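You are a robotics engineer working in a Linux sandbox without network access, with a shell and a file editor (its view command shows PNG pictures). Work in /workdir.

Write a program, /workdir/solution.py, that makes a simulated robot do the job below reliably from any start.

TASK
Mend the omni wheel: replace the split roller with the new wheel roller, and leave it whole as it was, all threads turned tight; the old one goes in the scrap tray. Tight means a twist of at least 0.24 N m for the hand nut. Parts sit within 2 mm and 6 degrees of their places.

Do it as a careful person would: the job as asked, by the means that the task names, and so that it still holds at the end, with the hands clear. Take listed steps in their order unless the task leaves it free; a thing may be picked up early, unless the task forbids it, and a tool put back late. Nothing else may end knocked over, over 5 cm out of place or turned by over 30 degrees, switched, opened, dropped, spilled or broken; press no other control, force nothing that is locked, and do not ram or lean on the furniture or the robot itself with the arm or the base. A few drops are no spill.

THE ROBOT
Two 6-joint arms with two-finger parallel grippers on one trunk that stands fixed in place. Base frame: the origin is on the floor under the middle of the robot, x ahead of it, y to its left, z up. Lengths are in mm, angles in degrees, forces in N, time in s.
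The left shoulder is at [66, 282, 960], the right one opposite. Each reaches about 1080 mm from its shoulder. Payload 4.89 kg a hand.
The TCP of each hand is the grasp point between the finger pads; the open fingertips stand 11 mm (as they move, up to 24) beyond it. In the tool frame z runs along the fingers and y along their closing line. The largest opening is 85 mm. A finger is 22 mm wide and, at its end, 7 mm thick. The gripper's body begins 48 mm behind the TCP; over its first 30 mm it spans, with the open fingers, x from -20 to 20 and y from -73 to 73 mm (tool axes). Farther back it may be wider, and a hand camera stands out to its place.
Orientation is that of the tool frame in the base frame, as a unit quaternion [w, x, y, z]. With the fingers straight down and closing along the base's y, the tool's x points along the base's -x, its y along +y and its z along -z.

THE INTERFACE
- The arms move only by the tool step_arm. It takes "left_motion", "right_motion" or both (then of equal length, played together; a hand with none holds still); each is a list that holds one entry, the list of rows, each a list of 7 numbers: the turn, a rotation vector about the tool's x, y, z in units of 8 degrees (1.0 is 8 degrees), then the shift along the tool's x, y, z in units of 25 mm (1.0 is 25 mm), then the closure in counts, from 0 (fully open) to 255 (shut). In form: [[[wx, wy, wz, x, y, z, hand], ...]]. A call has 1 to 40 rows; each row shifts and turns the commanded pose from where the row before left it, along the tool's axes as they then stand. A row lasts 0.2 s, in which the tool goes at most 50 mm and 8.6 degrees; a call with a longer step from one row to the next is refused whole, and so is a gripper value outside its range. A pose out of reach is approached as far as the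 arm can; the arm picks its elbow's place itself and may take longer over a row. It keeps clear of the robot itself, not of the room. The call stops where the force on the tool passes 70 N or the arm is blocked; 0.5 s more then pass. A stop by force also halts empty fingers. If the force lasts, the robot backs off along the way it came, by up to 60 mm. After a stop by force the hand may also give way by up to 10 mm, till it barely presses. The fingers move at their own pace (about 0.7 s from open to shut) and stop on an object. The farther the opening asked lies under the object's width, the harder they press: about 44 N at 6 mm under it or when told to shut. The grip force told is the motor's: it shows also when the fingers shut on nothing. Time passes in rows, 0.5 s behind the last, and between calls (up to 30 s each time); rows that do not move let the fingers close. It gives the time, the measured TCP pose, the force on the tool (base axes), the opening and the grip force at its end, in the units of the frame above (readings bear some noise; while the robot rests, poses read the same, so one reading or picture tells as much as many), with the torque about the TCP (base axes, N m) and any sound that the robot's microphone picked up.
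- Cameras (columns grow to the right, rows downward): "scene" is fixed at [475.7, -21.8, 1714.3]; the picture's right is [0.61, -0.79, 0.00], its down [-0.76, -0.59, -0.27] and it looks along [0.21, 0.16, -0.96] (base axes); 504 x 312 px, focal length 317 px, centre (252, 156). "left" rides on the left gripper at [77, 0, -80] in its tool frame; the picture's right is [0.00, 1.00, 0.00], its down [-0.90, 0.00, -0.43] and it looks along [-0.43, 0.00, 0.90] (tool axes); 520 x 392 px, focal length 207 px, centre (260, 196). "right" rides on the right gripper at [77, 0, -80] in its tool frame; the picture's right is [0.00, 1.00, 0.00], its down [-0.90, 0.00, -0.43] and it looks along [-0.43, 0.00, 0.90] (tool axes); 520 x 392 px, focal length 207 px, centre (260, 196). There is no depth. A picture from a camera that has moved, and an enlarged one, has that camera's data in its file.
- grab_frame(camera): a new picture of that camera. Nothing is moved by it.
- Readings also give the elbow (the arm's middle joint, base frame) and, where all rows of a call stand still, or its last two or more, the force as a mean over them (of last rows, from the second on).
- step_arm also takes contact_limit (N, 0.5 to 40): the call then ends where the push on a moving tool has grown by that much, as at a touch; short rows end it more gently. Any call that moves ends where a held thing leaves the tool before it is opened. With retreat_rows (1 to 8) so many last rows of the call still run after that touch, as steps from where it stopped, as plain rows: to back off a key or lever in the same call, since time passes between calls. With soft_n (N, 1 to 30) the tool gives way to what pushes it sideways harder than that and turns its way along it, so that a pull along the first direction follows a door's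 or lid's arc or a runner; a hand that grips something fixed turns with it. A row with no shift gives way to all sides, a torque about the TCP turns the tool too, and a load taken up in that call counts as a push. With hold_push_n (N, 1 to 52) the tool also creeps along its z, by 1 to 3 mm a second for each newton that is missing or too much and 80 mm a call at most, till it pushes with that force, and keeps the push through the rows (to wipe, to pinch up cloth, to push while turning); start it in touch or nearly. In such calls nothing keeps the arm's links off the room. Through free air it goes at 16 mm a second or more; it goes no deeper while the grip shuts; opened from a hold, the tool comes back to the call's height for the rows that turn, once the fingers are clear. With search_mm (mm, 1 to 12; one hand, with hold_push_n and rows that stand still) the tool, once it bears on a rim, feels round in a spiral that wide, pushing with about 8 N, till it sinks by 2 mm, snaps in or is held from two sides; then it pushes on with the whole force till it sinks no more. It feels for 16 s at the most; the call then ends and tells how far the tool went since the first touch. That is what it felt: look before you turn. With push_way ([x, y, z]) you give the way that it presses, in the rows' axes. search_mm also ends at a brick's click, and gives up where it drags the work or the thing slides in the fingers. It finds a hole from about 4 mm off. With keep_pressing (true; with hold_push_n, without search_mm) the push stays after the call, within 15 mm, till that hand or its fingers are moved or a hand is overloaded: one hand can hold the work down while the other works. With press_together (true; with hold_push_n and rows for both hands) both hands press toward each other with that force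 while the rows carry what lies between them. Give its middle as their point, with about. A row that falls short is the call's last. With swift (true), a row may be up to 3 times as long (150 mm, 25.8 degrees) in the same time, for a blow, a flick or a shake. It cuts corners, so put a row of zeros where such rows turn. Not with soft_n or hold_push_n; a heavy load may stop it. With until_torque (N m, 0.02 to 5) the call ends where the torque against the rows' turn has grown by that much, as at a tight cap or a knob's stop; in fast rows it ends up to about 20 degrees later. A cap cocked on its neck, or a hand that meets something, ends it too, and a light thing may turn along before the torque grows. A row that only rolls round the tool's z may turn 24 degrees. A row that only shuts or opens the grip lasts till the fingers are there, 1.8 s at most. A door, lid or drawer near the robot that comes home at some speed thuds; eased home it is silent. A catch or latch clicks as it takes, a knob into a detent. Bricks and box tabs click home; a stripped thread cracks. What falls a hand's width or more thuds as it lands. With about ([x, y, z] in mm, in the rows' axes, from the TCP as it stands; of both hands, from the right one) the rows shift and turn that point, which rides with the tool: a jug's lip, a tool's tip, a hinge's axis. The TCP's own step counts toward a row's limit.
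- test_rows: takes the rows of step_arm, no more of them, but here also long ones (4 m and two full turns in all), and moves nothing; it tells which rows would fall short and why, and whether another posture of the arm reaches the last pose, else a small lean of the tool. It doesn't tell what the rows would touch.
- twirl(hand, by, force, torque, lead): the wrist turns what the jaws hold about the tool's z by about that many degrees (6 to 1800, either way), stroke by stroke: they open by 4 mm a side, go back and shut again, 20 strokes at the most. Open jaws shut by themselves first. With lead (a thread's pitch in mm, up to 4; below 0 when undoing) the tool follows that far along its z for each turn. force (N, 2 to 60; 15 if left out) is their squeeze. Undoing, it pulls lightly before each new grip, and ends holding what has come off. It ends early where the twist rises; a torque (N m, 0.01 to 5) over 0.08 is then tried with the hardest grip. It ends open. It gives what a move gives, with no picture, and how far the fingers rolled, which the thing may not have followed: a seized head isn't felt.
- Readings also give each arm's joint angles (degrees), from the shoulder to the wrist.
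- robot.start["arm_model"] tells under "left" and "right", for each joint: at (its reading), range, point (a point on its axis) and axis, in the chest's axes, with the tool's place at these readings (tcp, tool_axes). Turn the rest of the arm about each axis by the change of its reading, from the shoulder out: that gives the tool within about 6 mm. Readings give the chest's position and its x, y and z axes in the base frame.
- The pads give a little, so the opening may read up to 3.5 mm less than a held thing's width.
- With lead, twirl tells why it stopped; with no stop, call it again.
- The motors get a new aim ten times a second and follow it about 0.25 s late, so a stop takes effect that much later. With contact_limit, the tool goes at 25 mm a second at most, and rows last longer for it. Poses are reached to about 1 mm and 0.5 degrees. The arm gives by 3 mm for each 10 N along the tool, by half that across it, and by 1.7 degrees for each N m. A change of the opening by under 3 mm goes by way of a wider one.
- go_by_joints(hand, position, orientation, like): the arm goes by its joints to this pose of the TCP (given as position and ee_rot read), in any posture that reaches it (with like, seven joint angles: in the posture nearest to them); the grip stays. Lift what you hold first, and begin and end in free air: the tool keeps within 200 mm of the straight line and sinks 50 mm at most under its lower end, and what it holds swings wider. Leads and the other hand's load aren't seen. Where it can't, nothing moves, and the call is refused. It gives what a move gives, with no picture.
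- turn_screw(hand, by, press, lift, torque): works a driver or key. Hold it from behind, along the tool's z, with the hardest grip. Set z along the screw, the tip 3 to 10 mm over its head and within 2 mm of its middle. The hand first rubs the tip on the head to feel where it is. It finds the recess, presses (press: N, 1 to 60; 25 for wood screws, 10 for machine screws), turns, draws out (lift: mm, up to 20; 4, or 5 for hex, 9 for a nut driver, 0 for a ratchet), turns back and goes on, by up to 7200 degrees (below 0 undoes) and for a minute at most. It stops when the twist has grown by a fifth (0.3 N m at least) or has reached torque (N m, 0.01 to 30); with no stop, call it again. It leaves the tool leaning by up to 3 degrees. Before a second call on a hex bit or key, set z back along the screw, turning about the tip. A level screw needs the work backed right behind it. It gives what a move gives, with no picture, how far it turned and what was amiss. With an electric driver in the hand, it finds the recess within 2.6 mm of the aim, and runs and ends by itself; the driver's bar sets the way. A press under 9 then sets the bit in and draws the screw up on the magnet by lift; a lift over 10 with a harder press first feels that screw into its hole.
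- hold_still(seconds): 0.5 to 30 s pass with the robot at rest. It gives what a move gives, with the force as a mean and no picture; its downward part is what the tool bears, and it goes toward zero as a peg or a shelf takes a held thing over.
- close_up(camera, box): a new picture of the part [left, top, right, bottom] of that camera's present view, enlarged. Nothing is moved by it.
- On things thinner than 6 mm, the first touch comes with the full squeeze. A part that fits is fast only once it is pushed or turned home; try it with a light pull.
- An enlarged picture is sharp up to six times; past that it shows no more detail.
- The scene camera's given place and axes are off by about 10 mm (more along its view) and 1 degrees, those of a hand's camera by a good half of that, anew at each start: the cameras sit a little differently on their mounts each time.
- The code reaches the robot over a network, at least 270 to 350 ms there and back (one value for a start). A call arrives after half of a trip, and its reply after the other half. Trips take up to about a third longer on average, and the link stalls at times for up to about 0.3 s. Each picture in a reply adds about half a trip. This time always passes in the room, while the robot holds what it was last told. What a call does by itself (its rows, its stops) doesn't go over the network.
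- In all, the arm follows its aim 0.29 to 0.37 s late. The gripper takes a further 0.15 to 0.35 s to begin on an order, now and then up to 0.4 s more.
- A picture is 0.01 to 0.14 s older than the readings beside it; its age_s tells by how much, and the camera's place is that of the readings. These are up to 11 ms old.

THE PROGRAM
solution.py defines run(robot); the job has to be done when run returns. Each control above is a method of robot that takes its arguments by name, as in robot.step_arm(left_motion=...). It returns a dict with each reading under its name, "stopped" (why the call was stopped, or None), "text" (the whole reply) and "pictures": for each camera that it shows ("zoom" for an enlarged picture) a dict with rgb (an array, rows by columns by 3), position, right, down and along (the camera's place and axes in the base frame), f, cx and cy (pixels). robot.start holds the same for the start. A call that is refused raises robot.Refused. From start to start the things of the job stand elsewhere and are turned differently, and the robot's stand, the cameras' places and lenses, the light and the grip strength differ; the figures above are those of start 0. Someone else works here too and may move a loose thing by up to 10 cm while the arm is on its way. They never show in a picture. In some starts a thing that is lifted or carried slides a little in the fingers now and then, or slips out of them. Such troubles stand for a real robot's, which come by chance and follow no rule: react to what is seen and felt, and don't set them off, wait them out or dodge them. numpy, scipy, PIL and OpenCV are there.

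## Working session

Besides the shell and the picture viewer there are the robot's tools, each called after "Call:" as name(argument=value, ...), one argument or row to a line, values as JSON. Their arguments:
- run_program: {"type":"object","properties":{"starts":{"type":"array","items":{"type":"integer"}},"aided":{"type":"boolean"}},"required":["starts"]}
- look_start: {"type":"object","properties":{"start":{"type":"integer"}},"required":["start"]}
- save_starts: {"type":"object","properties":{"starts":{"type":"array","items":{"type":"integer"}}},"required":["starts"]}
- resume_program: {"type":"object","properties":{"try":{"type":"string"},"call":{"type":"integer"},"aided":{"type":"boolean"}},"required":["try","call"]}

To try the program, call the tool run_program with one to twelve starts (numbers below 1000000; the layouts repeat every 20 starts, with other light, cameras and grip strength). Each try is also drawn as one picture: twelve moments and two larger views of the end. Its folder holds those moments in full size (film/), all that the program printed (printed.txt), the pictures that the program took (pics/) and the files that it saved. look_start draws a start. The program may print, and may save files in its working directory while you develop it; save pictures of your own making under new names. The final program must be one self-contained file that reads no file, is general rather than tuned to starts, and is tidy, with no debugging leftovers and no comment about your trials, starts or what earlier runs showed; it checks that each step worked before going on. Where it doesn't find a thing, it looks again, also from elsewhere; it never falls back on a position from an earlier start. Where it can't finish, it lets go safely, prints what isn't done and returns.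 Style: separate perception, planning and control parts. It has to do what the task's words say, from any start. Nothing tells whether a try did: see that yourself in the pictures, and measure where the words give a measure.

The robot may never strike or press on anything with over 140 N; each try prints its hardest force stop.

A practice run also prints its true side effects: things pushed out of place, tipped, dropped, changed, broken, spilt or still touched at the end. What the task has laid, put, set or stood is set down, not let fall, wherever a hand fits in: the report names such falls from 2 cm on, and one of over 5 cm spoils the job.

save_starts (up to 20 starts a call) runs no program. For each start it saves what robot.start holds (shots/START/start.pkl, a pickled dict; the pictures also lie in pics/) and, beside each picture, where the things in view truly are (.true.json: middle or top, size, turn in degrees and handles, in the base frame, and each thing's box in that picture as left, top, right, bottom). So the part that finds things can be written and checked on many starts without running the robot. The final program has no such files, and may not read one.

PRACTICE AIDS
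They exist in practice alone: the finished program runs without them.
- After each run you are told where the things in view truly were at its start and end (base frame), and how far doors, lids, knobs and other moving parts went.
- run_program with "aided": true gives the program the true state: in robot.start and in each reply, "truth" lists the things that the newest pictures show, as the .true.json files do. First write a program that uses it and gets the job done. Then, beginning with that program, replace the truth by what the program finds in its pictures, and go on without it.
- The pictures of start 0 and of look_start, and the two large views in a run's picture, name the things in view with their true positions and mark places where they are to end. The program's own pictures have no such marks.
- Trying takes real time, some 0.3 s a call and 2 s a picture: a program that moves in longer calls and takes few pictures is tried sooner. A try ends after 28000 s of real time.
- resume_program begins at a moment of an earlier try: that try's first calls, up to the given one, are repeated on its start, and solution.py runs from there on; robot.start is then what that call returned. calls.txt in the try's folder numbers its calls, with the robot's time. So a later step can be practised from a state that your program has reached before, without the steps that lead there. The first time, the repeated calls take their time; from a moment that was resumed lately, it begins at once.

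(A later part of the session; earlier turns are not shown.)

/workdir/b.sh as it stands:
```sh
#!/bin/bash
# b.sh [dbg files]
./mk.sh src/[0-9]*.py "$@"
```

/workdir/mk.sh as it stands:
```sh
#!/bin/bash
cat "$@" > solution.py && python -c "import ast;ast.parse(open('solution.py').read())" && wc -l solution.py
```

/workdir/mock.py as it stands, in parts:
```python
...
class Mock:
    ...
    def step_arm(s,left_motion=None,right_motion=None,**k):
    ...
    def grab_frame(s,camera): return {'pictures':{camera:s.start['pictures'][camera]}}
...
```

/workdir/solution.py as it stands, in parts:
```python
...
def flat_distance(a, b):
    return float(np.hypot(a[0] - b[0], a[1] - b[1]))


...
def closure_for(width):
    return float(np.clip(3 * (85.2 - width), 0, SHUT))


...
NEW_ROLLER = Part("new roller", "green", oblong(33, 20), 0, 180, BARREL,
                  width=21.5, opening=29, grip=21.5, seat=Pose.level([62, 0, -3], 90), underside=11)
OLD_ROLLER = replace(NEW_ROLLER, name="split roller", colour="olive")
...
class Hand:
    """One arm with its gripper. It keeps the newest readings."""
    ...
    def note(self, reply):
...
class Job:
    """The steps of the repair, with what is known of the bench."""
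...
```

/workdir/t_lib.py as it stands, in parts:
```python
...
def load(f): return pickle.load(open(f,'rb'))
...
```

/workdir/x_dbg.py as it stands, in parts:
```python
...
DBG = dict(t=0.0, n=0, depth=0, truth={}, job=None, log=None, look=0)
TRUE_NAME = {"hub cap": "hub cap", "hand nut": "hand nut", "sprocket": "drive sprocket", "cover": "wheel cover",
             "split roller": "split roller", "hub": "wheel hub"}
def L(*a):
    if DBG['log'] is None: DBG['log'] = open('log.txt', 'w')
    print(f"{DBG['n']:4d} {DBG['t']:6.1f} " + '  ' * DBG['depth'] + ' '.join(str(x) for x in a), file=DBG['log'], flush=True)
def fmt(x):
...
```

```bash
cd /workdir && cat lf.py lg.py ev.py; ls runs | tail -5; ls runs/033* | head -30; cat shots/0/*.true.json | head -80
```

```text
# lf.py run from to : the recovery's course in short
import sys,re
d=sys.argv[1]; a,b=int(sys.argv[2]),int(sys.argv[3]); last=None
for l in open(f'runs/{d}/log.txt'):
    m=re.match(r'\s*(\d+)\s+([\d.]+) (.*)',l)
    if not m or not a<=int(m[1])<=b: continue
    s=re.sub(r' +',' ',m[3].strip()); s=re.sub(r' \[\d+\.\ds\]','',s); o=None
    if s.startswith('@ view') and 'TRUE' in s and not re.search('TRUE wheel (cover|hub)',s): last=s.split()[2]+' '+s.split('TRUE')[1]
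    if s.startswith('DROP'): o=re.sub(r"'(name|size)': [^:]*, '","'",s)
    if s.startswith(('< measure_fallen','< measure_part')): o=f"{s.split()[1][8:]} => {s.split('=>')[1]} | v{last}"
    if s.startswith(('< plan_roll','< choose_lane','< spot_at_wheel','< measure_stray','< search','< lower','< plan_')): o=s.split()[1]+' =>'+s.split('=>')[1]
    if s.startswith('!!') and not s.split()[1] in('find_again','find_fallen','recover','shift','take','lay_aside','grasp','set_upright'): o=s
    if s.startswith('.') and ('STOP' in s or 'heard' in s or 'reach' in s or re.match(r'\. [lr]1 g255',s)): o=s[:130]
    if o: print(m[1],o[:200])
import sys,re
# lg.py run_dir from to [level]   level 0: only events, 1: no settle rows, 2: all
d=sys.argv[1]; a,b=int(sys.argv[2]),int(sys.argv[3]); lev=int(sys.argv[4]) if len(sys.argv)>4 else 1
for l in open(f'runs/{d}/log.txt'):
    m=re.match(r'\s*(\d+)\s+([\d.]+) (.*)',l)
    if not m: print(l.rstrip()[:200]); continue
    n=int(m[1]); s=m[3].strip()
    if not a<=n<=b: continue
    if lev<2:
        if re.match(r'[<>] (overlook|pick_out|measure_hub|look_at_wheel|regrip_nut|free_spot|let_go|choose_spots|grasp|lift_clear|take|tray_view)',s) or s.startswith('< bring') or s.startswith(('> turn_nut','> lower')): continue
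        if s.startswith('< match_part'): s=re.sub(r'\(\(\[.*\) bench','',s)
        if s.startswith('.') and "'hold_push_n': 1}" in s and 'STOP' not in s and 'heard' not in s: continue
    if lev<1:
        if s.startswith('.') and 'STOP' not in s and 'heard' not in s: continue
        if s.startswith(('< match_part','< turn_nut','> bring','< measure_wheel')) or (s.startswith('@') and 'TRUE' not in s): continue
    s=re.sub(r", 'push_way': \[[^\]]*\]",'',s).replace("'hold_push_n': ",'push').replace("the commanded pose now lies on the row's line, as far along as the tool got",'')
    s=re.sub(r' +',' ',s); s=re.sub(r' \[\d+\.\ds\]','',s)
    print(n,m[2],s[:190])
# ev.py runprefix : one compact line of events per start
import sys,re,glob,numpy as np
NOM={'hub cap':19.0,'hand nut':19.5,'drive sprocket':22.0,'wheel cover':23.5,'split roller':21.5,'wheel roller':21.5}
for d in sorted(glob.glob(f'runs/{sys.argv[1]}_start*'),key=lambda s:int(s.split('start')[1])):
    out=[]; part=''; last=''; twist=[]
    for l in open(d+'/log.txt'):
        m=re.match(r'\s*(\d+)\s+([\d.]+) (.*)',l)
        if not m: out.append(l.strip()[:120]); continue
        n,s=m[1],m[3].strip()
        k=re.search(r'HELD (.*) intool \[(.*)\] y\S+ t(\S+)',s)
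        if k:
            p=np.array(k[2].split(),float); t=float(k[3]) if 'roller' not in k[1] else 0
            if abs(p[0])>1.8 or abs(p[2]-NOM.get(k[1],0))>1.6 or t>2: out.append(f'{n}:SLID {k[1]} {p} t{k[3]}')
        k=re.search(r'measure_held \S+ (.*) <\[(.*?)\] y\S+ t(\S+)> => <\[(.*?)\] y\S+ t(\S+)>',s)
        if k:
            dd=np.array(k[4].split(),float)-np.array(k[2].split(),float)
            if np.linalg.norm(dd)>1.8 or float(k[5])>2: out.append(f'{n}:seen {k[1]} d{dd.round(1)} t{k[5]}')
        if s.startswith('> bring'): part=s[8:].split(' <')[0]
        if s.startswith('> fit_') or s.startswith('> set_down') or s.startswith('> scrap '): last=s.split()[1]
        k=re.match(r'< lower\s+=> (\S+)',s)
        if k and part:
            v=float(k[1]); e={'fit_nut':10.3,'fit_cap':1.2}.get(last,0)
            if abs(v-e)>1.2: out.append(f'{n}:short {part} {v}')
        if s.startswith('!!'):
            msg=s.split(' ',3)[3][:70]
            if not(out and out[-1].endswith(msg)): out.append(f'{n}:!!{s.split()[1]} {msg}')
        if s.startswith('< measure_part') and s.split('=>')[1].strip().startswith('None'): out.append(f"{n}:notseen {s.split(' <')[0].split(' ',3)[3]}")
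        if 'search_mm' in s: out.append(f'{n}:spiral')
        if 'REFUSED' in s: out.append(f'{n}:{s[:100]}')
        k=re.search(r'heard: ([a-z ,]+)',s)
        if k and k[1].strip().split()[0] not in('pop','snap'): out.append(f'{n}:heard {k[1][:20]}')
        k=re.search(r'Tz=(\S+)',s)
        if k: twist.append(float(k[1]))
    print(d.split('_')[1],f'T={max(twist):.2f}',' | '.join(out))
033_start105
033_start106
033_start109
033_start110
033_start111
runs/033_start104:
calls.txt
film
film.png
log.txt
pics
printed.txt
solution.py
v001.pkl
v002.pkl
v003.pkl
v004.pkl
v005.pkl
v006.pkl
v007.pkl
v008.pkl
v009.pkl
v010.pkl
v011.pkl
v012.pkl
v013.pkl
v014.pkl
v015.pkl
v016.pkl
v017.pkl
v018.pkl
v019.pkl
v020.pkl
v021.pkl
v022.pklcat: 'shots/0/*.true.json': No such file or directory
```

```bash
cd /workdir
sed -i 's/"split roller": "split roller", "hub": "wheel hub"}/"split roller": "split roller", "hub": "wheel hub", "new roller": "wheel roller"}/' x_dbg.py
cat > x_drop4.py <<'EOF'

# ---- practice only: let the rollers and the cover go once each on the way, then leave it to the program's own recovery
_play = Hand.play
_cut = dict(row=None); _count = {}
def play(self, rows, **options):
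    if _cut['row'] is None or not self.load or options or len(rows) < 5: return _play(self, rows, **options)
    k, _cut['row'] = int(_cut['row'] * len(rows)), None
    opened = closure_for(self.load.width + 10); name = self.load.name
    rows = [[*map(float, row), self.closure if i < k else opened] for i, row in enumerate(rows)][:k + 4]
    self.note(self.robot.step_arm(**{f"{self.side}_motion": [rows]}, **options))
    L('DROP', name, fmt(self.pose))
    _play(self, [[0] * 6] * 4)
Hand.play = play
_bring = Job.bring
def bring(self, part, target, clear):
    _count[part] = _count.get(part, 0) + 1
    if _count[part] == {OLD_ROLLER: 1, NEW_ROLLER: 1}.get(part):
        rng = np.random.default_rng(int(abs(self.robot.start['left_ft_force'][0] * 1000 + self.hub.p[0] + len(part.name) * 77 + DBG['n'])))
        _cut['row'] = rng.uniform(0.1, 0.85)
    return _bring(self, part, target, clear)
Job.bring = bring
_empty = Job.empty_hands
def empty_hands(self, part):
    _empty(self, part)
    for i in range(2):
        self.robot.grab_frame(camera='scene')
        t = next((t for t in DBG['truth'] if t['name'] == TRUE_NAME[part.name]), None)
        if t: break
    print('LAND', part.name, t and (np.round(t['centre']).tolist(), 'r', round(flat_distance(t['centre'], self.hub.p)), 'tilt', t.get('tilt')), 'call', DBG['n'])
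Job.empty_hands = empty_hands
_steps0 = Job.steps
Job.steps = lambda self: _steps0(self)[:8]
EOF
./b.sh x_dbg.py x_drop4.py && python -c "import ast;ast.parse(open('solution.py').read())" && echo ok
```

```text
1701 solution.py
ok
```

Call:
run_program(
  starts=[100,101,102,103,104,105,106,107,108,109,110,111],
  aided=true,
)

```text
start 100: the program ran to its end; ended at 625 s after 251 calls; force stops 0; side effects: none; picture: runs/034_start100/film.png
truly, at the start (base frame, mm): wheel roller middle [775.0, -17.0, 764.0], turned 0.0 degrees; wheel roller middle [819.0, 1.0, 764.0], turned 45.0 degrees; wheel roller middle [837.0, 45.0, 764.0], turned 90.0 degrees; wheel roller middle [819.0, 89.0, 764.0], turned 135.0 degrees; wheel roller middle [775.0, 107.0, 764.0], turned 180.0 degrees; wheel roller middle [731.0, 89.0, 764.0], turned -135.0 degrees; wheel roller middle [713.0, 45.0, 764.0], turned -90.0 degrees; wheel roller middle [629.0, 93.0, 757.0], turned -107.0 degrees; wheel cover middle [775.0, 45.0, 776.0], turned -90.0 degrees; drive sprocket middle [775.0, 45.0, 793.0], turned -90.0 degrees; hand nut middle [775.0, 45.0, 808.0], turned -90.0 degrees; hub cap middle [775.0, 45.0, 824.0], turned -90.0 degrees; split roller middle [731.0, 1.0, 764.0], turned -45.0 degrees; omni scrap top [688.0, -124.0, 744.0], turned 63.0 degrees; folded t-shirt middle [778.0, 384.0, 771.0], turned -89.0 degrees; roller cradle middle [630.0, 93.0, 749.0], turned -107.0 degrees
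truly, at the end (base frame, mm): wheel roller middle [777.0, -18.0, 764.0], turned 2.0 degrees; wheel roller middle [820.0, 2.0, 764.0], turned 47.0 degrees; wheel roller middle [837.0, 47.0, 764.0], turned 92.0 degrees; wheel roller middle [817.0, 90.0, 764.0], turned 137.0 degrees; wheel roller middle [773.0, 107.0, 764.0], turned -178.0 degrees; wheel roller middle [730.0, 87.0, 764.0], turned -133.0 degrees; wheel roller middle [713.0, 43.0, 764.0], turned -88.0 degrees; wheel roller middle [733.0, -1.0, 764.0], turned -43.0 degrees; wheel cover middle [775.0, 45.0, 776.0], turned -88.0 degrees; drive sprocket middle [831.0, 164.0, 748.0], turned -79.0 degrees; hand nut middle [654.0, -3.0, 747.0], turned -10.0 degrees; hub cap middle [883.0, 217.0, 747.0], turned 25.0 degrees; split roller middle [683.0, -120.0, 755.0], turned -36.0 degrees; omni scrap top [688.0, -124.0, 744.0], turned 63.0 degrees
done: find the wheel, the new roller and the tray
done: take off the hub cap
done: take off the hand nut
done: take off the sprocket
done: take off the cover
the split roller is not in the fingers; looking for it
LAND split roller ([683.0, -120.0, 755.0], 'r', 189, 'tilt', 27) call 187
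done: put the split roller in the scrap tray
the new roller is not in the fingers; looking for it
LAND new roller ([777.0, -18.0, 764.0], 'r', 63, 'tilt', 15) call 202
done: fit the new roller
done: put back the cover
sim time 624.8 calls 251 looks 53

start 101: the program ran to its end; ended at 745 s after 297 calls; force stops 0; side effects: none; picture: runs/034_start101/film.png
truly, at the start (base frame, mm): wheel roller middle [642.0, -30.0, 764.0], turned -45.0 degrees; wheel roller middle [686.0, -48.0, 764.0], turned 0.0 degrees; wheel roller middle [730.0, -30.0, 764.0], turned 45.0 degrees; wheel roller middle [748.0, 14.0, 764.0], turned 90.0 degrees; wheel roller middle [730.0, 58.0, 764.0], turned 135.0 degrees; wheel roller middle [686.0, 76.0, 764.0], turned 180.0 degrees; wheel roller middle [642.0, 58.0, 764.0], turned -135.0 degrees; wheel roller middle [827.0, 3.0, 757.0], turned -120.0 degrees; wheel cover middle [686.0, 14.0, 776.0], turned -135.0 degrees; drive sprocket middle [686.0, 14.0, 793.0], turned -135.0 degrees; hand nut middle [686.0, 14.0, 808.0], turned -135.0 degrees; hub cap middle [686.0, 14.0, 824.0], turned -135.0 degrees; split roller middle [624.0, 14.0, 764.0], turned -90.0 degrees; omni scrap top [595.0, -122.0, 744.0], turned -169.0 degrees; scrap tray middle [595.0, -122.0, 753.0], turned -169.0 degrees; wheel hub middle [686.0, 14.0, 789.0], turned -135.0 degrees
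truly, at the end (base frame, mm): wheel roller middle [643.0, -31.0, 764.0], turned -44.0 degrees; wheel roller middle [687.0, -48.0, 764.0], turned 1.0 degrees; wheel roller middle [730.0, -29.0, 764.0], turned 46.0 degrees; wheel roller middle [748.0, 16.0, 764.0], turned 91.0 degrees; wheel roller middle [729.0, 59.0, 764.0], turned 136.0 degrees; wheel roller middle [685.0, 76.0, 764.0], turned -179.0 degrees; wheel roller middle [641.0, 57.0, 764.0], turned -134.0 degrees; wheel roller middle [624.0, 13.0, 764.0], turned 91.0 degrees; wheel cover middle [686.0, 14.0, 776.0], turned -134.0 degrees; drive sprocket middle [546.0, 30.0, 748.0], turned -136.0 degrees; hand nut middle [490.0, -38.0, 747.0], turned -49.0 degrees; hub cap middle [595.0, 94.0, 747.0], turned -39.0 degrees; split roller middle [591.0, -123.0, 755.0], turned -76.0 degrees; omni scrap top [595.0, -122.0, 744.0], turned -169.0 degrees
done: find the wheel, the new roller and the tray
done: take off the hub cap
done: take off the hand nut
done: take off the sprocket
done: take off the cover
the split roller is not in the fingers; looking for it
LAND split roller ([591.0, -123.0, 755.0], 'r', 167, 'tilt', 24) call 187
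done: put the split roller in the scrap tray
the new roller is not in the fingers; looking for it
LAND new roller ([644.0, -31.0, 764.0], 'r', 62, 'tilt', 15) call 200
done: fit the new roller
done: put back the cover
sim time 744.4 calls 297 looks 68

start 102: the program ran to its end; ended at 681 s after 288 calls; force stops 0; side effects: omni split was dropped, not set down; picture: runs/034_start102/film.png
truly, at the start (base frame, mm): wheel roller middle [536.0, 6.0, 764.0], turned -45.0 degrees; wheel roller middle [580.0, -13.0, 764.0], turned 0.0 degrees; wheel roller middle [624.0, 6.0, 764.0], turned 45.0 degrees; wheel roller middle [642.0, 49.0, 764.0], turned 90.0 degrees; wheel roller middle [624.0, 93.0, 764.0], turned 135.0 degrees; wheel roller middle [580.0, 111.0, 764.0], turned 180.0 degrees; wheel roller middle [536.0, 93.0, 764.0], turned -135.0 degrees; wheel roller middle [622.0, 220.0, 757.0], turned -170.0 degrees; wheel cover middle [580.0, 49.0, 776.0], turned -135.0 degrees; drive sprocket middle [580.0, 49.0, 793.0], turned -135.0 degrees; hand nut middle [580.0, 49.0, 808.0], turned -135.0 degrees; hub cap middle [580.0, 49.0, 824.0], turned -135.0 degrees; split roller middle [518.0, 49.0, 764.0], turned -90.0 degrees; omni scrap top [491.0, -120.0, 744.0], turned -149.0 degrees; scrap tray middle [491.0, -120.0, 753.0], turned -149.0 degrees; roller cradle middle [622.0, 219.0, 749.0], turned -170.0 degrees
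truly, at the end (base frame, mm): wheel roller middle [538.0, 4.0, 764.0], turned -43.0 degrees; wheel roller middle [582.0, -12.0, 764.0], turned 2.0 degrees; wheel roller middle [625.0, 7.0, 764.0], turned 47.0 degrees; wheel roller middle [642.0, 52.0, 764.0], turned 92.0 degrees; wheel roller middle [622.0, 95.0, 764.0], turned 137.0 degrees; wheel roller middle [578.0, 112.0, 764.0], turned -178.0 degrees; wheel roller middle [534.0, 92.0, 764.0], turned -133.0 degrees; wheel roller middle [518.0, 47.0, 764.0], turned 92.0 degrees; wheel cover middle [580.0, 49.0, 776.0], turned -133.0 degrees; drive sprocket middle [633.0, -70.0, 748.0], turned -140.0 degrees; hand nut middle [448.0, 9.0, 747.0], turned -48.0 degrees; hub cap middle [536.0, 170.0, 747.0], turned -35.0 degrees; split roller middle [489.0, -114.0, 755.0], turned -53.0 degrees; omni scrap top [491.0, -120.0, 744.0], turned -149.0 degrees; roller cradle middle [622.0, 219.0, 749.0], turned -170.0 degrees
done: find the wheel, the new roller and the tray
done: take off the hub cap
the hand nut is not in the fingers; looking for it
LAND hand nut ([450.0, 10.0, 747.0], 'r', 136, 'tilt', 0) call 133
done: take off the hand nut
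done: take off the sprocket
done: take off the cover
the split roller is not in the fingers; looking for it
LAND split roller ([489.0, -114.0, 755.0], 'r', 187, 'tilt', 32) call 238
done: put the split roller in the scrap tray
the new roller is not in the fingers; looking for it
LAND new roller ([538.0, 4.0, 764.0], 'r', 62, 'tilt', 15) call 253
done: fit the new roller
done: put back the cover
sim time 681.0 calls 288 looks 65

start 103: the program ran to its end; ended at 659 s after 275 calls; force stops 0; side effects: none; picture: runs/034_start103/film.png
truly, at the start (base frame, mm): wheel roller middle [536.0, 6.0, 764.0], turned -45.0 degrees; wheel roller middle [580.0, -13.0, 764.0], turned 0.0 degrees; wheel roller middle [624.0, 6.0, 764.0], turned 45.0 degrees; wheel roller middle [642.0, 49.0, 764.0], turned 90.0 degrees; wheel roller middle [624.0, 93.0, 764.0], turned 135.0 degrees; wheel roller middle [580.0, 111.0, 764.0], turned 180.0 degrees; wheel roller middle [536.0, 93.0, 764.0], turned -135.0 degrees; wheel roller middle [734.0, 131.0, 757.0], turned -124.0 degrees; wheel cover middle [580.0, 49.0, 776.0], turned -135.0 degrees; drive sprocket middle [580.0, 49.0, 793.0], turned -135.0 degrees; hand nut middle [580.0, 49.0, 808.0], turned -135.0 degrees; hub cap middle [580.0, 49.0, 824.0], turned -135.0 degrees; split roller middle [518.0, 49.0, 764.0], turned -90.0 degrees; omni scrap top [385.0, -25.0, 744.0], turned -137.0 degrees; wheel leaflet middle [859.0, -195.0, 873.0], turned -132.0 degrees; wheel hub middle [580.0, 49.0, 789.0], turned -135.0 degrees
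truly, at the end (base frame, mm): wheel roller middle [537.0, 4.0, 764.0], turned -43.0 degrees; wheel roller middle [582.0, -12.0, 764.0], turned 2.0 degrees; wheel roller middle [625.0, 7.0, 764.0], turned 47.0 degrees; wheel roller middle [642.0, 51.0, 764.0], turned 92.0 degrees; wheel roller middle [622.0, 95.0, 764.0], turned 137.0 degrees; wheel roller middle [578.0, 112.0, 764.0], turned -178.0 degrees; wheel roller middle [534.0, 92.0, 764.0], turned -133.0 degrees; wheel roller middle [590.0, 91.0, 778.0], turned 169.0 degrees; wheel cover middle [568.0, -115.0, 749.0], turned -146.0 degrees; drive sprocket middle [701.0, -3.0, 748.0], turned -133.0 degrees; hand nut middle [632.0, 169.0, 747.0], turned -27.0 degrees; hub cap middle [545.0, 173.0, 747.0], turned -31.0 degrees; split roller middle [381.0, -21.0, 755.0], turned -42.0 degrees; omni scrap top [385.0, -25.0, 744.0], turned -137.0 degrees
done: find the wheel, the new roller and the tray
done: take off the hub cap
done: take off the hand nut
done: take off the sprocket
done: take off the cover
the split roller is not in the fingers; looking for it
LAND split roller ([381.0, -21.0, 755.0], 'r', 211, 'tilt', 19) call 189
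done: put the split roller in the scrap tray
the new roller is not in the fingers; looking for it
LAND new roller ([537.0, 4.0, 764.0], 'r', 62, 'tilt', 15) call 202
something is in the way of the new roller; looking for it
LAND new roller ([537.0, 4.0, 764.0], 'r', 62, 'tilt', 15) call 218
something is in the way of the new roller; looking for it
LAND new roller ([537.0, 4.0, 764.0], 'r', 62, 'tilt', 15) call 234
something is in the way of the new roller; looking for it
LAND new roller ([537.0, 4.0, 764.0], 'r', 62, 'tilt', 15) call 250
something is in the way of the new roller; looking for it
LAND new roller ([537.0, 4.0, 764.0], 'r', 63, 'tilt', 15) call 266
stopped because the new roller keeps getting away
not done: fit the new roller; put back the cover
sim time 659.2 calls 275 looks 65

start 104: the program ran to its end; ended at 605 s after 250 calls; force stops 0; side effects: none; picture: runs/034_start104/film.png
truly, at the start (base frame, mm): wheel roller middle [607.0, 6.0, 764.0], turned -45.0 degrees; wheel roller middle [651.0, -13.0, 764.0], turned 0.0 degrees; wheel roller middle [694.0, 6.0, 764.0], turned 45.0 degrees; wheel roller middle [713.0, 49.0, 764.0], turned 90.0 degrees; wheel roller middle [694.0, 93.0, 764.0], turned 135.0 degrees; wheel roller middle [651.0, 111.0, 764.0], turned 180.0 degrees; wheel roller middle [607.0, 93.0, 764.0], turned -135.0 degrees; wheel roller middle [809.0, 108.0, 757.0], turned -142.0 degrees; wheel cover middle [651.0, 49.0, 776.0], turned -135.0 degrees; drive sprocket middle [651.0, 49.0, 793.0], turned -135.0 degrees; hand nut middle [651.0, 49.0, 808.0], turned -135.0 degrees; hub cap middle [651.0, 49.0, 824.0], turned -135.0 degrees; split roller middle [589.0, 49.0, 764.0], turned -90.0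 degrees; omni scrap top [469.0, -17.0, 744.0], turned -108.0 degrees; scrap tray middle [469.0, -17.0, 753.0], turned -108.0 degrees; wheel hub middle [651.0, 49.0, 789.0], turned -135.0 degrees
truly, at the end (base frame, mm): wheel roller middle [608.0, 4.0, 764.0], turned -44.0 degrees; wheel roller middle [652.0, -13.0, 764.0], turned 1.0 degrees; wheel roller middle [695.0, 6.0, 764.0], turned 47.0 degrees; wheel roller middle [712.0, 51.0, 764.0], turned 91.0 degrees; wheel roller middle [693.0, 94.0, 764.0], turned 136.0 degrees; wheel roller middle [649.0, 112.0, 764.0], turned -179.0 degrees; wheel roller middle [605.0, 92.0, 764.0], turned -134.0 degrees; wheel roller middle [588.0, 49.0, 764.0], turned -89.0 degrees; wheel cover middle [650.0, 50.0, 776.0], turned -134.0 degrees; drive sprocket middle [702.0, 169.0, 748.0], turned -122.0 degrees; hand nut middle [614.0, 177.0, 747.0], turned -26.0 degrees; hub cap middle [531.0, 97.0, 747.0], turned -46.0 degrees; split roller middle [494.0, -29.0, 763.0], turned 156.0 degrees; omni scrap top [470.0, -18.0, 744.0], turned -108.0 degrees
done: find the wheel, the new roller and the tray
done: take off the hub cap
done: take off the hand nut
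done: take off the sprocket
done: take off the cover
the split roller is not in the fingers; looking for it
LAND split roller ([494.0, -29.0, 763.0], 'r', 175, 'tilt', 132) call 186
done: put the split roller in the scrap tray
the new roller is not in the fingers; looking for it
LAND new roller ([608.0, 4.0, 764.0], 'r', 62, 'tilt', 15) call 199
done: fit the new roller
done: put back the cover
sim time 605.0 calls 250 looks 53

start 105: the program ran to its end; ended at 606 s after 250 calls; force stops 0; side effects: omni split was dropped, not set down; picture: runs/034_start105/film.png
truly, at the start (base frame, mm): wheel roller middle [536.0, 6.0, 764.0], turned -45.0 degrees; wheel roller middle [580.0, -13.0, 764.0], turned 0.0 degrees; wheel roller middle [624.0, 6.0, 764.0], turned 45.0 degrees; wheel roller middle [642.0, 49.0, 764.0], turned 90.0 degrees; wheel roller middle [624.0, 93.0, 764.0], turned 135.0 degrees; wheel roller middle [580.0, 111.0, 764.0], turned 180.0 degrees; wheel roller middle [536.0, 93.0, 764.0], turned -135.0 degrees; wheel roller middle [597.0, 229.0, 757.0], turned -164.0 degrees; wheel cover middle [580.0, 49.0, 776.0], turned -135.0 degrees; drive sprocket middle [580.0, 49.0, 793.0], turned -135.0 degrees; hand nut middle [580.0, 49.0, 808.0], turned -135.0 degrees; hub cap middle [580.0, 49.0, 824.0], turned -135.0 degrees; split roller middle [518.0, 49.0, 764.0], turned -90.0 degrees; omni scrap top [497.0, 166.0, 744.0], turned 38.0 degrees; roller cradle middle [597.0, 228.0, 749.0], turned -164.0 degrees; folded t-shirt middle [821.0, 287.0, 771.0], turned -134.0 degrees
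truly, at the end (base frame, mm): wheel roller middle [537.0, 4.0, 764.0], turned -44.0 degrees; wheel roller middle [581.0, -13.0, 764.0], turned 1.0 degrees; wheel roller middle [625.0, 6.0, 764.0], turned 46.0 degrees; wheel roller middle [642.0, 51.0, 764.0], turned 91.0 degrees; wheel roller middle [622.0, 94.0, 764.0], turned 136.0 degrees; wheel roller middle [578.0, 111.0, 764.0], turned -179.0 degrees; wheel roller middle [535.0, 92.0, 764.0], turned -134.0 degrees; wheel roller middle [518.0, 48.0, 764.0], turned -88.0 degrees; wheel cover middle [580.0, 49.0, 776.0], turned -134.0 degrees; drive sprocket middle [700.0, -2.0, 748.0], turned -133.0 degrees; hand nut middle [700.0, 101.0, 747.0], turned -31.0 degrees; hub cap middle [671.0, 173.0, 747.0], turned -34.0 degrees; split roller middle [531.0, 174.0, 755.0], turned 179.0 degrees; omni scrap top [496.0, 166.0, 744.0], turned 38.0 degrees; scrap tray middle [496.0, 166.0, 753.0], turned 38.0 degrees; roller cradle middle [602.0, 222.0, 749.0], turned -172.0 degrees
done: find the wheel, the new roller and the tray
done: take off the hub cap
done: take off the hand nut
done: take off the sprocket
done: take off the cover
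the split roller is not in the fingers; looking for it
LAND split roller ([532.0, 174.0, 755.0], 'r', 134, 'tilt', 146) call 184
done: put the split roller in the scrap tray
the new roller is not in the fingers; looking for it
LAND new roller ([537.0, 4.0, 764.0], 'r', 62, 'tilt', 15) call 199
done: fit the new roller
done: put back the cover
sim time 605.9 calls 250 looks 53

start 106: the program ran to its end; ended at 624 s after 257 calls; force stops 0; side effects: none; picture: runs/034_start106/film.png
truly, at the start (base frame, mm): wheel roller middle [501.0, 41.0, 764.0], turned -45.0 degrees; wheel roller middle [544.0, 23.0, 764.0], turned 0.0 degrees; wheel roller middle [588.0, 41.0, 764.0], turned 45.0 degrees; wheel roller middle [606.0, 85.0, 764.0], turned 90.0 degrees; wheel roller middle [588.0, 129.0, 764.0], turned 135.0 degrees; wheel roller middle [544.0, 147.0, 764.0], turned 180.0 degrees; wheel roller middle [501.0, 129.0, 764.0], turned -135.0 degrees; wheel roller middle [609.0, 239.0, 757.0], turned -126.0 degrees; wheel cover middle [544.0, 85.0, 776.0], turned -135.0 degrees; drive sprocket middle [544.0, 85.0, 793.0], turned -135.0 degrees; hand nut middle [544.0, 85.0, 808.0], turned -135.0 degrees; hub cap middle [544.0, 85.0, 824.0], turned -135.0 degrees; split roller middle [482.0, 85.0, 764.0], turned -90.0 degrees; omni scrap top [379.0, -5.0, 744.0], turned -159.0 degrees; folded t-shirt middle [786.0, 323.0, 771.0], turned -134.0 degrees; wheel hub middle [544.0, 85.0, 789.0], turned -135.0 degrees
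truly, at the end (base frame, mm): wheel roller middle [502.0, 39.0, 764.0], turned -43.0 degrees; wheel roller middle [546.0, 23.0, 764.0], turned 2.0 degrees; wheel roller middle [589.0, 43.0, 764.0], turned 47.0 degrees; wheel roller middle [606.0, 87.0, 764.0], turned 92.0 degrees; wheel roller middle [587.0, 130.0, 764.0], turned 137.0 degrees; wheel roller middle [543.0, 147.0, 764.0], turned -178.0 degrees; wheel roller middle [499.0, 128.0, 764.0], turned -133.0 degrees; wheel roller middle [482.0, 83.0, 764.0], turned 92.0 degrees; wheel cover middle [544.0, 85.0, 776.0], turned -133.0 degrees; drive sprocket middle [665.0, 33.0, 748.0], turned -133.0 degrees; hand nut middle [665.0, 137.0, 747.0], turned -29.0 degrees; hub cap middle [517.0, 213.0, 747.0], turned -30.0 degrees; split roller middle [416.0, -15.0, 755.0], turned 161.0 degrees; omni scrap top [379.0, -5.0, 744.0], turned -159.0 degrees; roller cradle middle [609.0, 239.0, 749.0], turned -126.0 degrees
done: find the wheel, the new roller and the tray
done: take off the hub cap
done: take off the hand nut
done: take off the sprocket
done: take off the cover
the split roller is not in the fingers; looking for it
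LAND split roller ([416.0, -15.0, 755.0], 'r', 163, 'tilt', 171) call 192
done: put the split roller in the scrap tray
the new roller is not in the fingers; looking for it
LAND new roller ([502.0, 39.0, 764.0], 'r', 63, 'tilt', 15) call 207
done: fit the new roller
done: put back the cover
sim time 623.8 calls 257 looks 53

start 107: the program ran to its end; ended at 912 s after 346 calls; force stops 0; side effects: omni split was dropped, not set down; picture: runs/034_start107/film.png
truly, at the start (base frame, mm): wheel roller middle [571.0, -30.0, 764.0], turned -45.0 degrees; wheel roller middle [615.0, -48.0, 764.0], turned 0.0 degrees; wheel roller middle [659.0, -30.0, 764.0], turned 45.0 degrees; wheel roller middle [677.0, 14.0, 764.0], turned 90.0 degrees; wheel roller middle [659.0, 58.0, 764.0], turned 135.0 degrees; wheel roller middle [615.0, 76.0, 764.0], turned 180.0 degrees; wheel roller middle [571.0, 58.0, 764.0], turned -135.0 degrees; wheel roller middle [684.0, 161.0, 757.0], turned -159.0 degrees; wheel cover middle [615.0, 14.0, 776.0], turned -135.0 degrees; drive sprocket middle [615.0, 14.0, 793.0], turned -135.0 degrees; hand nut middle [615.0, 14.0, 808.0], turned -135.0 degrees; hub cap middle [615.0, 14.0, 824.0], turned -135.0 degrees; split roller middle [553.0, 14.0, 764.0], turned -90.0 degrees; omni scrap top [623.0, -190.0, 744.0], turned -160.0 degrees; scrap tray middle [623.0, -190.0, 753.0], turned -160.0 degrees; wheel leaflet middle [886.0, -221.0, 873.0], turned -140.0 degrees
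truly, at the end (base frame, mm): wheel roller middle [573.0, -31.0, 764.0], turned -43.0 degrees; wheel roller middle [617.0, -48.0, 764.0], turned 2.0 degrees; wheel roller middle [661.0, -28.0, 764.0], turned 47.0 degrees; wheel roller middle [677.0, 16.0, 764.0], turned 92.0 degrees; wheel roller middle [657.0, 59.0, 764.0], turned 137.0 degrees; wheel roller middle [613.0, 76.0, 764.0], turned -178.0 degrees; wheel roller middle [570.0, 56.0, 764.0], turned -133.0 degrees; wheel roller middle [545.0, 16.0, 751.0], turned 133.0 degrees; wheel cover middle [471.0, -65.0, 749.0], turned -146.0 degrees; drive sprocket middle [735.0, 66.0, 748.0], turned -125.0 degrees; hand nut middle [588.0, 142.0, 747.0], turned -30.0 degrees; hub cap middle [743.0, -22.0, 747.0], turned -41.0 degrees; split roller middle [619.0, -183.0, 755.0], turned -60.0 degrees; omni scrap top [623.0, -190.0, 744.0], turned -160.0 degrees
done: find the wheel, the new roller and the tray
done: take off the hub cap
done: take off the hand nut
done: take off the sprocket
done: take off the cover
the split roller is not in the fingers; looking for it
LAND split roller ([619.0, -183.0, 755.0], 'r', 198, 'tilt', 38) call 184
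done: put the split roller in the scrap tray
the new roller is not in the fingers; looking for it
LAND new roller ([573.0, -31.0, 764.0], 'r', 62, 'tilt', 15) call 199
the new roller doesn't lie so that it can be taken; looking for it
LAND new roller ([573.0, -31.0, 764.0], 'r', 62, 'tilt', 15) call 235
the new roller doesn't lie so that it can be taken; looking for it
LAND new roller ([573.0, -31.0, 764.0], 'r', 62, 'tilt', 15) call 271
the new roller doesn't lie so that it can be taken; looking for it
LAND new roller ([573.0, -31.0, 764.0], 'r', 62, 'tilt', 15) call 307
the new roller doesn't lie so that it can be taken; looking for it
LAND new roller ([573.0, -31.0, 764.0], 'r', 62, 'tilt', 15) call 343
stopped because the new roller keeps getting away
not done: fit the new roller; put back the cover
sim time 911.5 calls 346 looks 106

start 108: the program ran to its end; ended at 610 s after 255 calls; force stops 0; side effects: none; picture: runs/034_start108/film.png
truly, at the start (base frame, mm): wheel roller middle [571.0, 41.0, 764.0], turned -45.0 degrees; wheel roller middle [615.0, 23.0, 764.0], turned 0.0 degrees; wheel roller middle [659.0, 41.0, 764.0], turned 45.0 degrees; wheel roller middle [677.0, 85.0, 764.0], turned 90.0 degrees; wheel roller middle [659.0, 129.0, 764.0], turned 135.0 degrees; wheel roller middle [615.0, 147.0, 764.0], turned 180.0 degrees; wheel roller middle [571.0, 129.0, 764.0], turned -135.0 degrees; wheel roller middle [778.0, 112.0, 757.0], turned -172.0 degrees; wheel cover middle [615.0, 85.0, 776.0], turned -135.0 degrees; drive sprocket middle [615.0, 85.0, 793.0], turned -135.0 degrees; hand nut middle [615.0, 85.0, 808.0], turned -135.0 degrees; hub cap middle [615.0, 85.0, 824.0], turned -135.0 degrees; split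 roller middle [553.0, 85.0, 764.0], turned -90.0 degrees; omni scrap top [460.0, -16.0, 744.0], turned 163.0 degrees; scrap tray middle [460.0, -16.0, 753.0], turned 163.0 degrees; folded t-shirt middle [857.0, 323.0, 771.0], turned -134.0 degrees
truly, at the end (base frame, mm): wheel roller middle [573.0, 39.0, 764.0], turned -43.0 degrees; wheel roller middle [617.0, 23.0, 764.0], turned 2.0 degrees; wheel roller middle [660.0, 42.0, 764.0], turned 47.0 degrees; wheel roller middle [677.0, 87.0, 764.0], turned 92.0 degrees; wheel roller middle [658.0, 130.0, 764.0], turned 137.0 degrees; wheel roller middle [613.0, 147.0, 764.0], turned -178.0 degrees; wheel roller middle [570.0, 127.0, 764.0], turned -133.0 degrees; wheel roller middle [553.0, 83.0, 764.0], turned 92.0 degrees; wheel cover middle [615.0, 85.0, 776.0], turned -133.0 degrees; drive sprocket middle [615.0, -47.0, 748.0], turned -144.0 degrees; hand nut middle [480.0, 112.0, 747.0], turned -37.0 degrees; hub cap middle [559.0, -115.0, 747.0], turned -57.0 degrees; split roller middle [457.0, -16.0, 755.0], turned -101.0 degrees; omni scrap top [460.0, -16.0, 744.0], turned 163.0 degrees
done: find the wheel, the new roller and the tray
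done: take off the hub cap
done: take off the hand nut
done: take off the sprocket
done: take off the cover
the split roller is not in the fingers; looking for it
LAND split roller ([457.0, -16.0, 755.0], 'r', 188, 'tilt', 36) call 189
done: put the split roller in the scrap tray
the new roller is not in the fingers; looking for it
LAND new roller ([573.0, 39.0, 764.0], 'r', 62, 'tilt', 15) call 204
done: fit the new roller
done: put back the cover
sim time 610.3 calls 255 looks 51

start 109: the program ran to its end; ended at 649 s after 272 calls; force stops 0; side effects: none; picture: runs/034_start109/film.png
truly, at the start (base frame, mm): wheel roller middle [642.0, 41.0, 764.0], turned -45.0 degrees; wheel roller middle [686.0, 23.0, 764.0], turned 0.0 degrees; wheel roller middle [730.0, 41.0, 764.0], turned 45.0 degrees; wheel roller middle [748.0, 85.0, 764.0], turned 90.0 degrees; wheel roller middle [730.0, 129.0, 764.0], turned 135.0 degrees; wheel roller middle [686.0, 147.0, 764.0], turned 180.0 degrees; wheel roller middle [642.0, 129.0, 764.0], turned -135.0 degrees; wheel roller middle [813.0, 162.0, 757.0], turned -126.0 degrees; wheel cover middle [686.0, 85.0, 776.0], turned -135.0 degrees; drive sprocket middle [686.0, 85.0, 793.0], turned -135.0 degrees; hand nut middle [686.0, 85.0, 808.0], turned -135.0 degrees; hub cap middle [686.0, 85.0, 824.0], turned -135.0 degrees; split roller middle [624.0, 85.0, 764.0], turned -90.0 degrees; omni scrap top [562.0, -52.0, 744.0], turned -132.0 degrees; scrap tray middle [562.0, -52.0, 753.0], turned -132.0 degrees; folded t-shirt middle [927.0, 323.0, 771.0], turned -134.0 degrees
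truly, at the end (base frame, mm): wheel roller middle [643.0, 40.0, 764.0], turned -44.0 degrees; wheel roller middle [687.0, 23.0, 764.0], turned 1.0 degrees; wheel roller middle [731.0, 42.0, 764.0], turned 46.0 degrees; wheel roller middle [748.0, 86.0, 764.0], turned 91.0 degrees; wheel roller middle [729.0, 130.0, 764.0], turned 136.0 degrees; wheel roller middle [685.0, 147.0, 764.0], turned -179.0 degrees; wheel roller middle [641.0, 128.0, 764.0], turned -134.0 degrees; wheel roller middle [624.0, 84.0, 764.0], turned -89.0 degrees; wheel cover middle [686.0, 85.0, 776.0], turned -134.0 degrees; drive sprocket middle [698.0, -47.0, 748.0], turned -142.0 degrees; hand nut middle [546.0, 101.0, 747.0], turned -35.0 degrees; hub cap middle [819.0, 69.0, 747.0], turned -32.0 degrees; split roller middle [560.0, -48.0, 755.0], turned -42.0 degrees; omni scrap top [562.0, -52.0, 744.0], turned -132.0 degrees
done: find the wheel, the new roller and the tray
done: take off the hub cap
done: take off the hand nut
done: take off the sprocket
done: take off the cover
the split roller is not in the fingers; looking for it
LAND split roller ([560.0, -48.0, 755.0], 'r', 183, 'tilt', 13) call 197
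done: put the split roller in the scrap tray
the new roller is not in the fingers; looking for it
LAND new roller ([643.0, 39.0, 764.0], 'r', 63, 'tilt', 15) call 210
done: fit the new roller
done: put back the cover
sim time 648.5 calls 272 looks 58

start 110: the program ran to its end; ended at 624 s after 269 calls; force stops 0; side effects: none; picture: runs/034_start110/film.png
truly, at the start (base frame, mm): wheel roller middle [501.0, 41.0, 764.0], turned -45.0 degrees; wheel roller middle [544.0, 23.0, 764.0], turned 0.0 degrees; wheel roller middle [588.0, 41.0, 764.0], turned 45.0 degrees; wheel roller middle [606.0, 85.0, 764.0], turned 90.0 degrees; wheel roller middle [588.0, 129.0, 764.0], turned 135.0 degrees; wheel roller middle [544.0, 147.0, 764.0], turned 180.0 degrees; wheel roller middle [501.0, 129.0, 764.0], turned -135.0 degrees; wheel roller middle [638.0, 165.0, 757.0], turned -118.0 degrees; wheel cover middle [544.0, 85.0, 776.0], turned -135.0 degrees; drive sprocket middle [544.0, 85.0, 793.0], turned -135.0 degrees; hand nut middle [544.0, 85.0, 808.0], turned -135.0 degrees; hub cap middle [544.0, 85.0, 824.0], turned -135.0 degrees; split roller middle [482.0, 85.0, 764.0], turned -90.0 degrees; omni scrap top [395.0, -2.0, 744.0], turned 148.0 degrees; wheel leaflet middle [753.0, -155.0, 873.0], turned -121.0 degrees; wheel hub middle [544.0, 85.0, 789.0], turned -135.0 degrees
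truly, at the end (base frame, mm): wheel roller middle [502.0, 40.0, 764.0], turned -44.0 degrees; wheel roller middle [546.0, 23.0, 764.0], turned 1.0 degrees; wheel roller middle [589.0, 42.0, 764.0], turned 47.0 degrees; wheel roller middle [606.0, 86.0, 764.0], turned 91.0 degrees; wheel roller middle [587.0, 130.0, 764.0], turned 136.0 degrees; wheel roller middle [543.0, 147.0, 764.0], turned -179.0 degrees; wheel roller middle [500.0, 127.0, 764.0], turned -134.0 degrees; wheel roller middle [548.0, 115.0, 778.0], turned 154.0 degrees; wheel cover middle [556.0, -80.0, 749.0], turned -146.0 degrees; drive sprocket middle [516.0, 212.0, 748.0], turned -121.0 degrees; hand nut middle [676.0, 77.0, 747.0], turned -33.0 degrees; hub cap middle [597.0, 252.0, 747.0], turned -26.0 degrees; split roller middle [386.0, 3.0, 755.0], turned -130.0 degrees; omni scrap top [395.0, -2.0, 744.0], turned 148.0 degrees
done: find the wheel, the new roller and the tray
done: take off the hub cap
done: take off the hand nut
done: take off the sprocket
done: take off the cover
the split roller is not in the fingers; looking for it
LAND split roller ([386.0, 3.0, 755.0], 'r', 178, 'tilt', 1) call 190
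done: put the split roller in the scrap tray
the new roller is not in the fingers; looking for it
LAND new roller ([502.0, 39.0, 764.0], 'r', 62, 'tilt', 15) call 204
something is in the way of the new roller; looking for it
LAND new roller ([502.0, 39.0, 764.0], 'r', 62, 'tilt', 15) call 218
something is in the way of the new roller; looking for it
LAND new roller ([502.0, 40.0, 764.0], 'r', 62, 'tilt', 15) call 232
something is in the way of the new roller; looking for it
LAND new roller ([502.0, 40.0, 764.0], 'r', 62, 'tilt', 15) call 246
something is in the way of the new roller; looking for it
LAND new roller ([502.0, 40.0, 764.0], 'r', 62, 'tilt', 15) call 260
stopped because the new roller keeps getting away
not done: fit the new roller; put back the cover
sim time 624.0 calls 269 looks 61

start 111: the program ran to its end; ended at 792 s after 325 calls; force stops 0; side effects: none; picture: runs/034_start111/film.png
truly, at the start (base frame, mm): wheel roller middle [607.0, 6.0, 764.0], turned -45.0 degrees; wheel roller middle [651.0, -13.0, 764.0], turned 0.0 degrees; wheel roller middle [694.0, 6.0, 764.0], turned 45.0 degrees; wheel roller middle [713.0, 49.0, 764.0], turned 90.0 degrees; wheel roller middle [694.0, 93.0, 764.0], turned 135.0 degrees; wheel roller middle [651.0, 111.0, 764.0], turned 180.0 degrees; wheel roller middle [607.0, 93.0, 764.0], turned -135.0 degrees; wheel roller middle [604.0, 162.0, 757.0], turned -150.0 degrees; wheel cover middle [651.0, 49.0, 776.0], turned -135.0 degrees; drive sprocket middle [651.0, 49.0, 793.0], turned -135.0 degrees; hand nut middle [651.0, 49.0, 808.0], turned -135.0 degrees; hub cap middle [651.0, 49.0, 824.0], turned -135.0 degrees; split roller middle [589.0, 49.0, 764.0], turned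 -90.0 degrees; omni scrap top [538.0, -61.0, 744.0], turned -118.0 degrees; scrap tray middle [538.0, -61.0, 753.0], turned -118.0 degrees; roller cradle middle [604.0, 161.0, 749.0], turned -150.0 degrees
truly, at the end (base frame, mm): wheel roller middle [607.0, 5.0, 764.0], turned -44.0 degrees; wheel roller middle [651.0, -12.0, 764.0], turned 1.0 degrees; wheel roller middle [695.0, 6.0, 764.0], turned 46.0 degrees; wheel roller middle [712.0, 50.0, 764.0], turned 91.0 degrees; wheel roller middle [694.0, 94.0, 764.0], turned 135.0 degrees; wheel roller middle [650.0, 112.0, 764.0], turned -179.0 degrees; wheel roller middle [606.0, 93.0, 764.0], turned -134.0 degrees; wheel roller middle [603.0, 119.0, 751.0], turned -144.0 degrees; wheel cover middle [811.0, 81.0, 749.0], turned -127.0 degrees; drive sprocket middle [702.0, 171.0, 748.0], turned -122.0 degrees; hand nut middle [671.0, -83.0, 747.0], turned -44.0 degrees; hub cap middle [511.0, 69.0, 747.0], turned -57.0 degrees; split roller middle [531.0, -62.0, 755.0], turned -30.0 degrees; omni scrap top [538.0, -61.0, 744.0], turned -118.0 degrees
done: find the wheel, the new roller and the tray
done: take off the hub cap
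done: take off the hand nut
done: take off the sprocket
done: take off the cover
the split roller is not in the fingers; looking for it
LAND split roller ([531.0, -62.0, 755.0], 'r', 164, 'tilt', 1) call 193
done: put the split roller in the scrap tray
the new roller is not in the fingers; looking for it
LAND new roller ([608.0, 4.0, 764.0], 'r', 63, 'tilt', 15) call 206
something is in the way of the new roller; looking for it
LAND new roller ([608.0, 4.0, 764.0], 'r', 63, 'tilt', 15) call 230
something is in the way of the new roller; looking for it
LAND new roller ([608.0, 4.0, 764.0], 'r', 63, 'tilt', 15) call 256
something is in the way of the new roller; looking for it
LAND new roller ([608.0, 4.0, 764.0], 'r', 63, 'tilt', 15) call 280
something is in the way of the new roller; looking for it
LAND new roller ([607.0, 5.0, 764.0], 'r', 62, 'tilt', 15) call 306
stopped because the new roller keeps getting away
not done: fit the new roller; put back the cover
sim time 791.8 calls 325 looks 88
```

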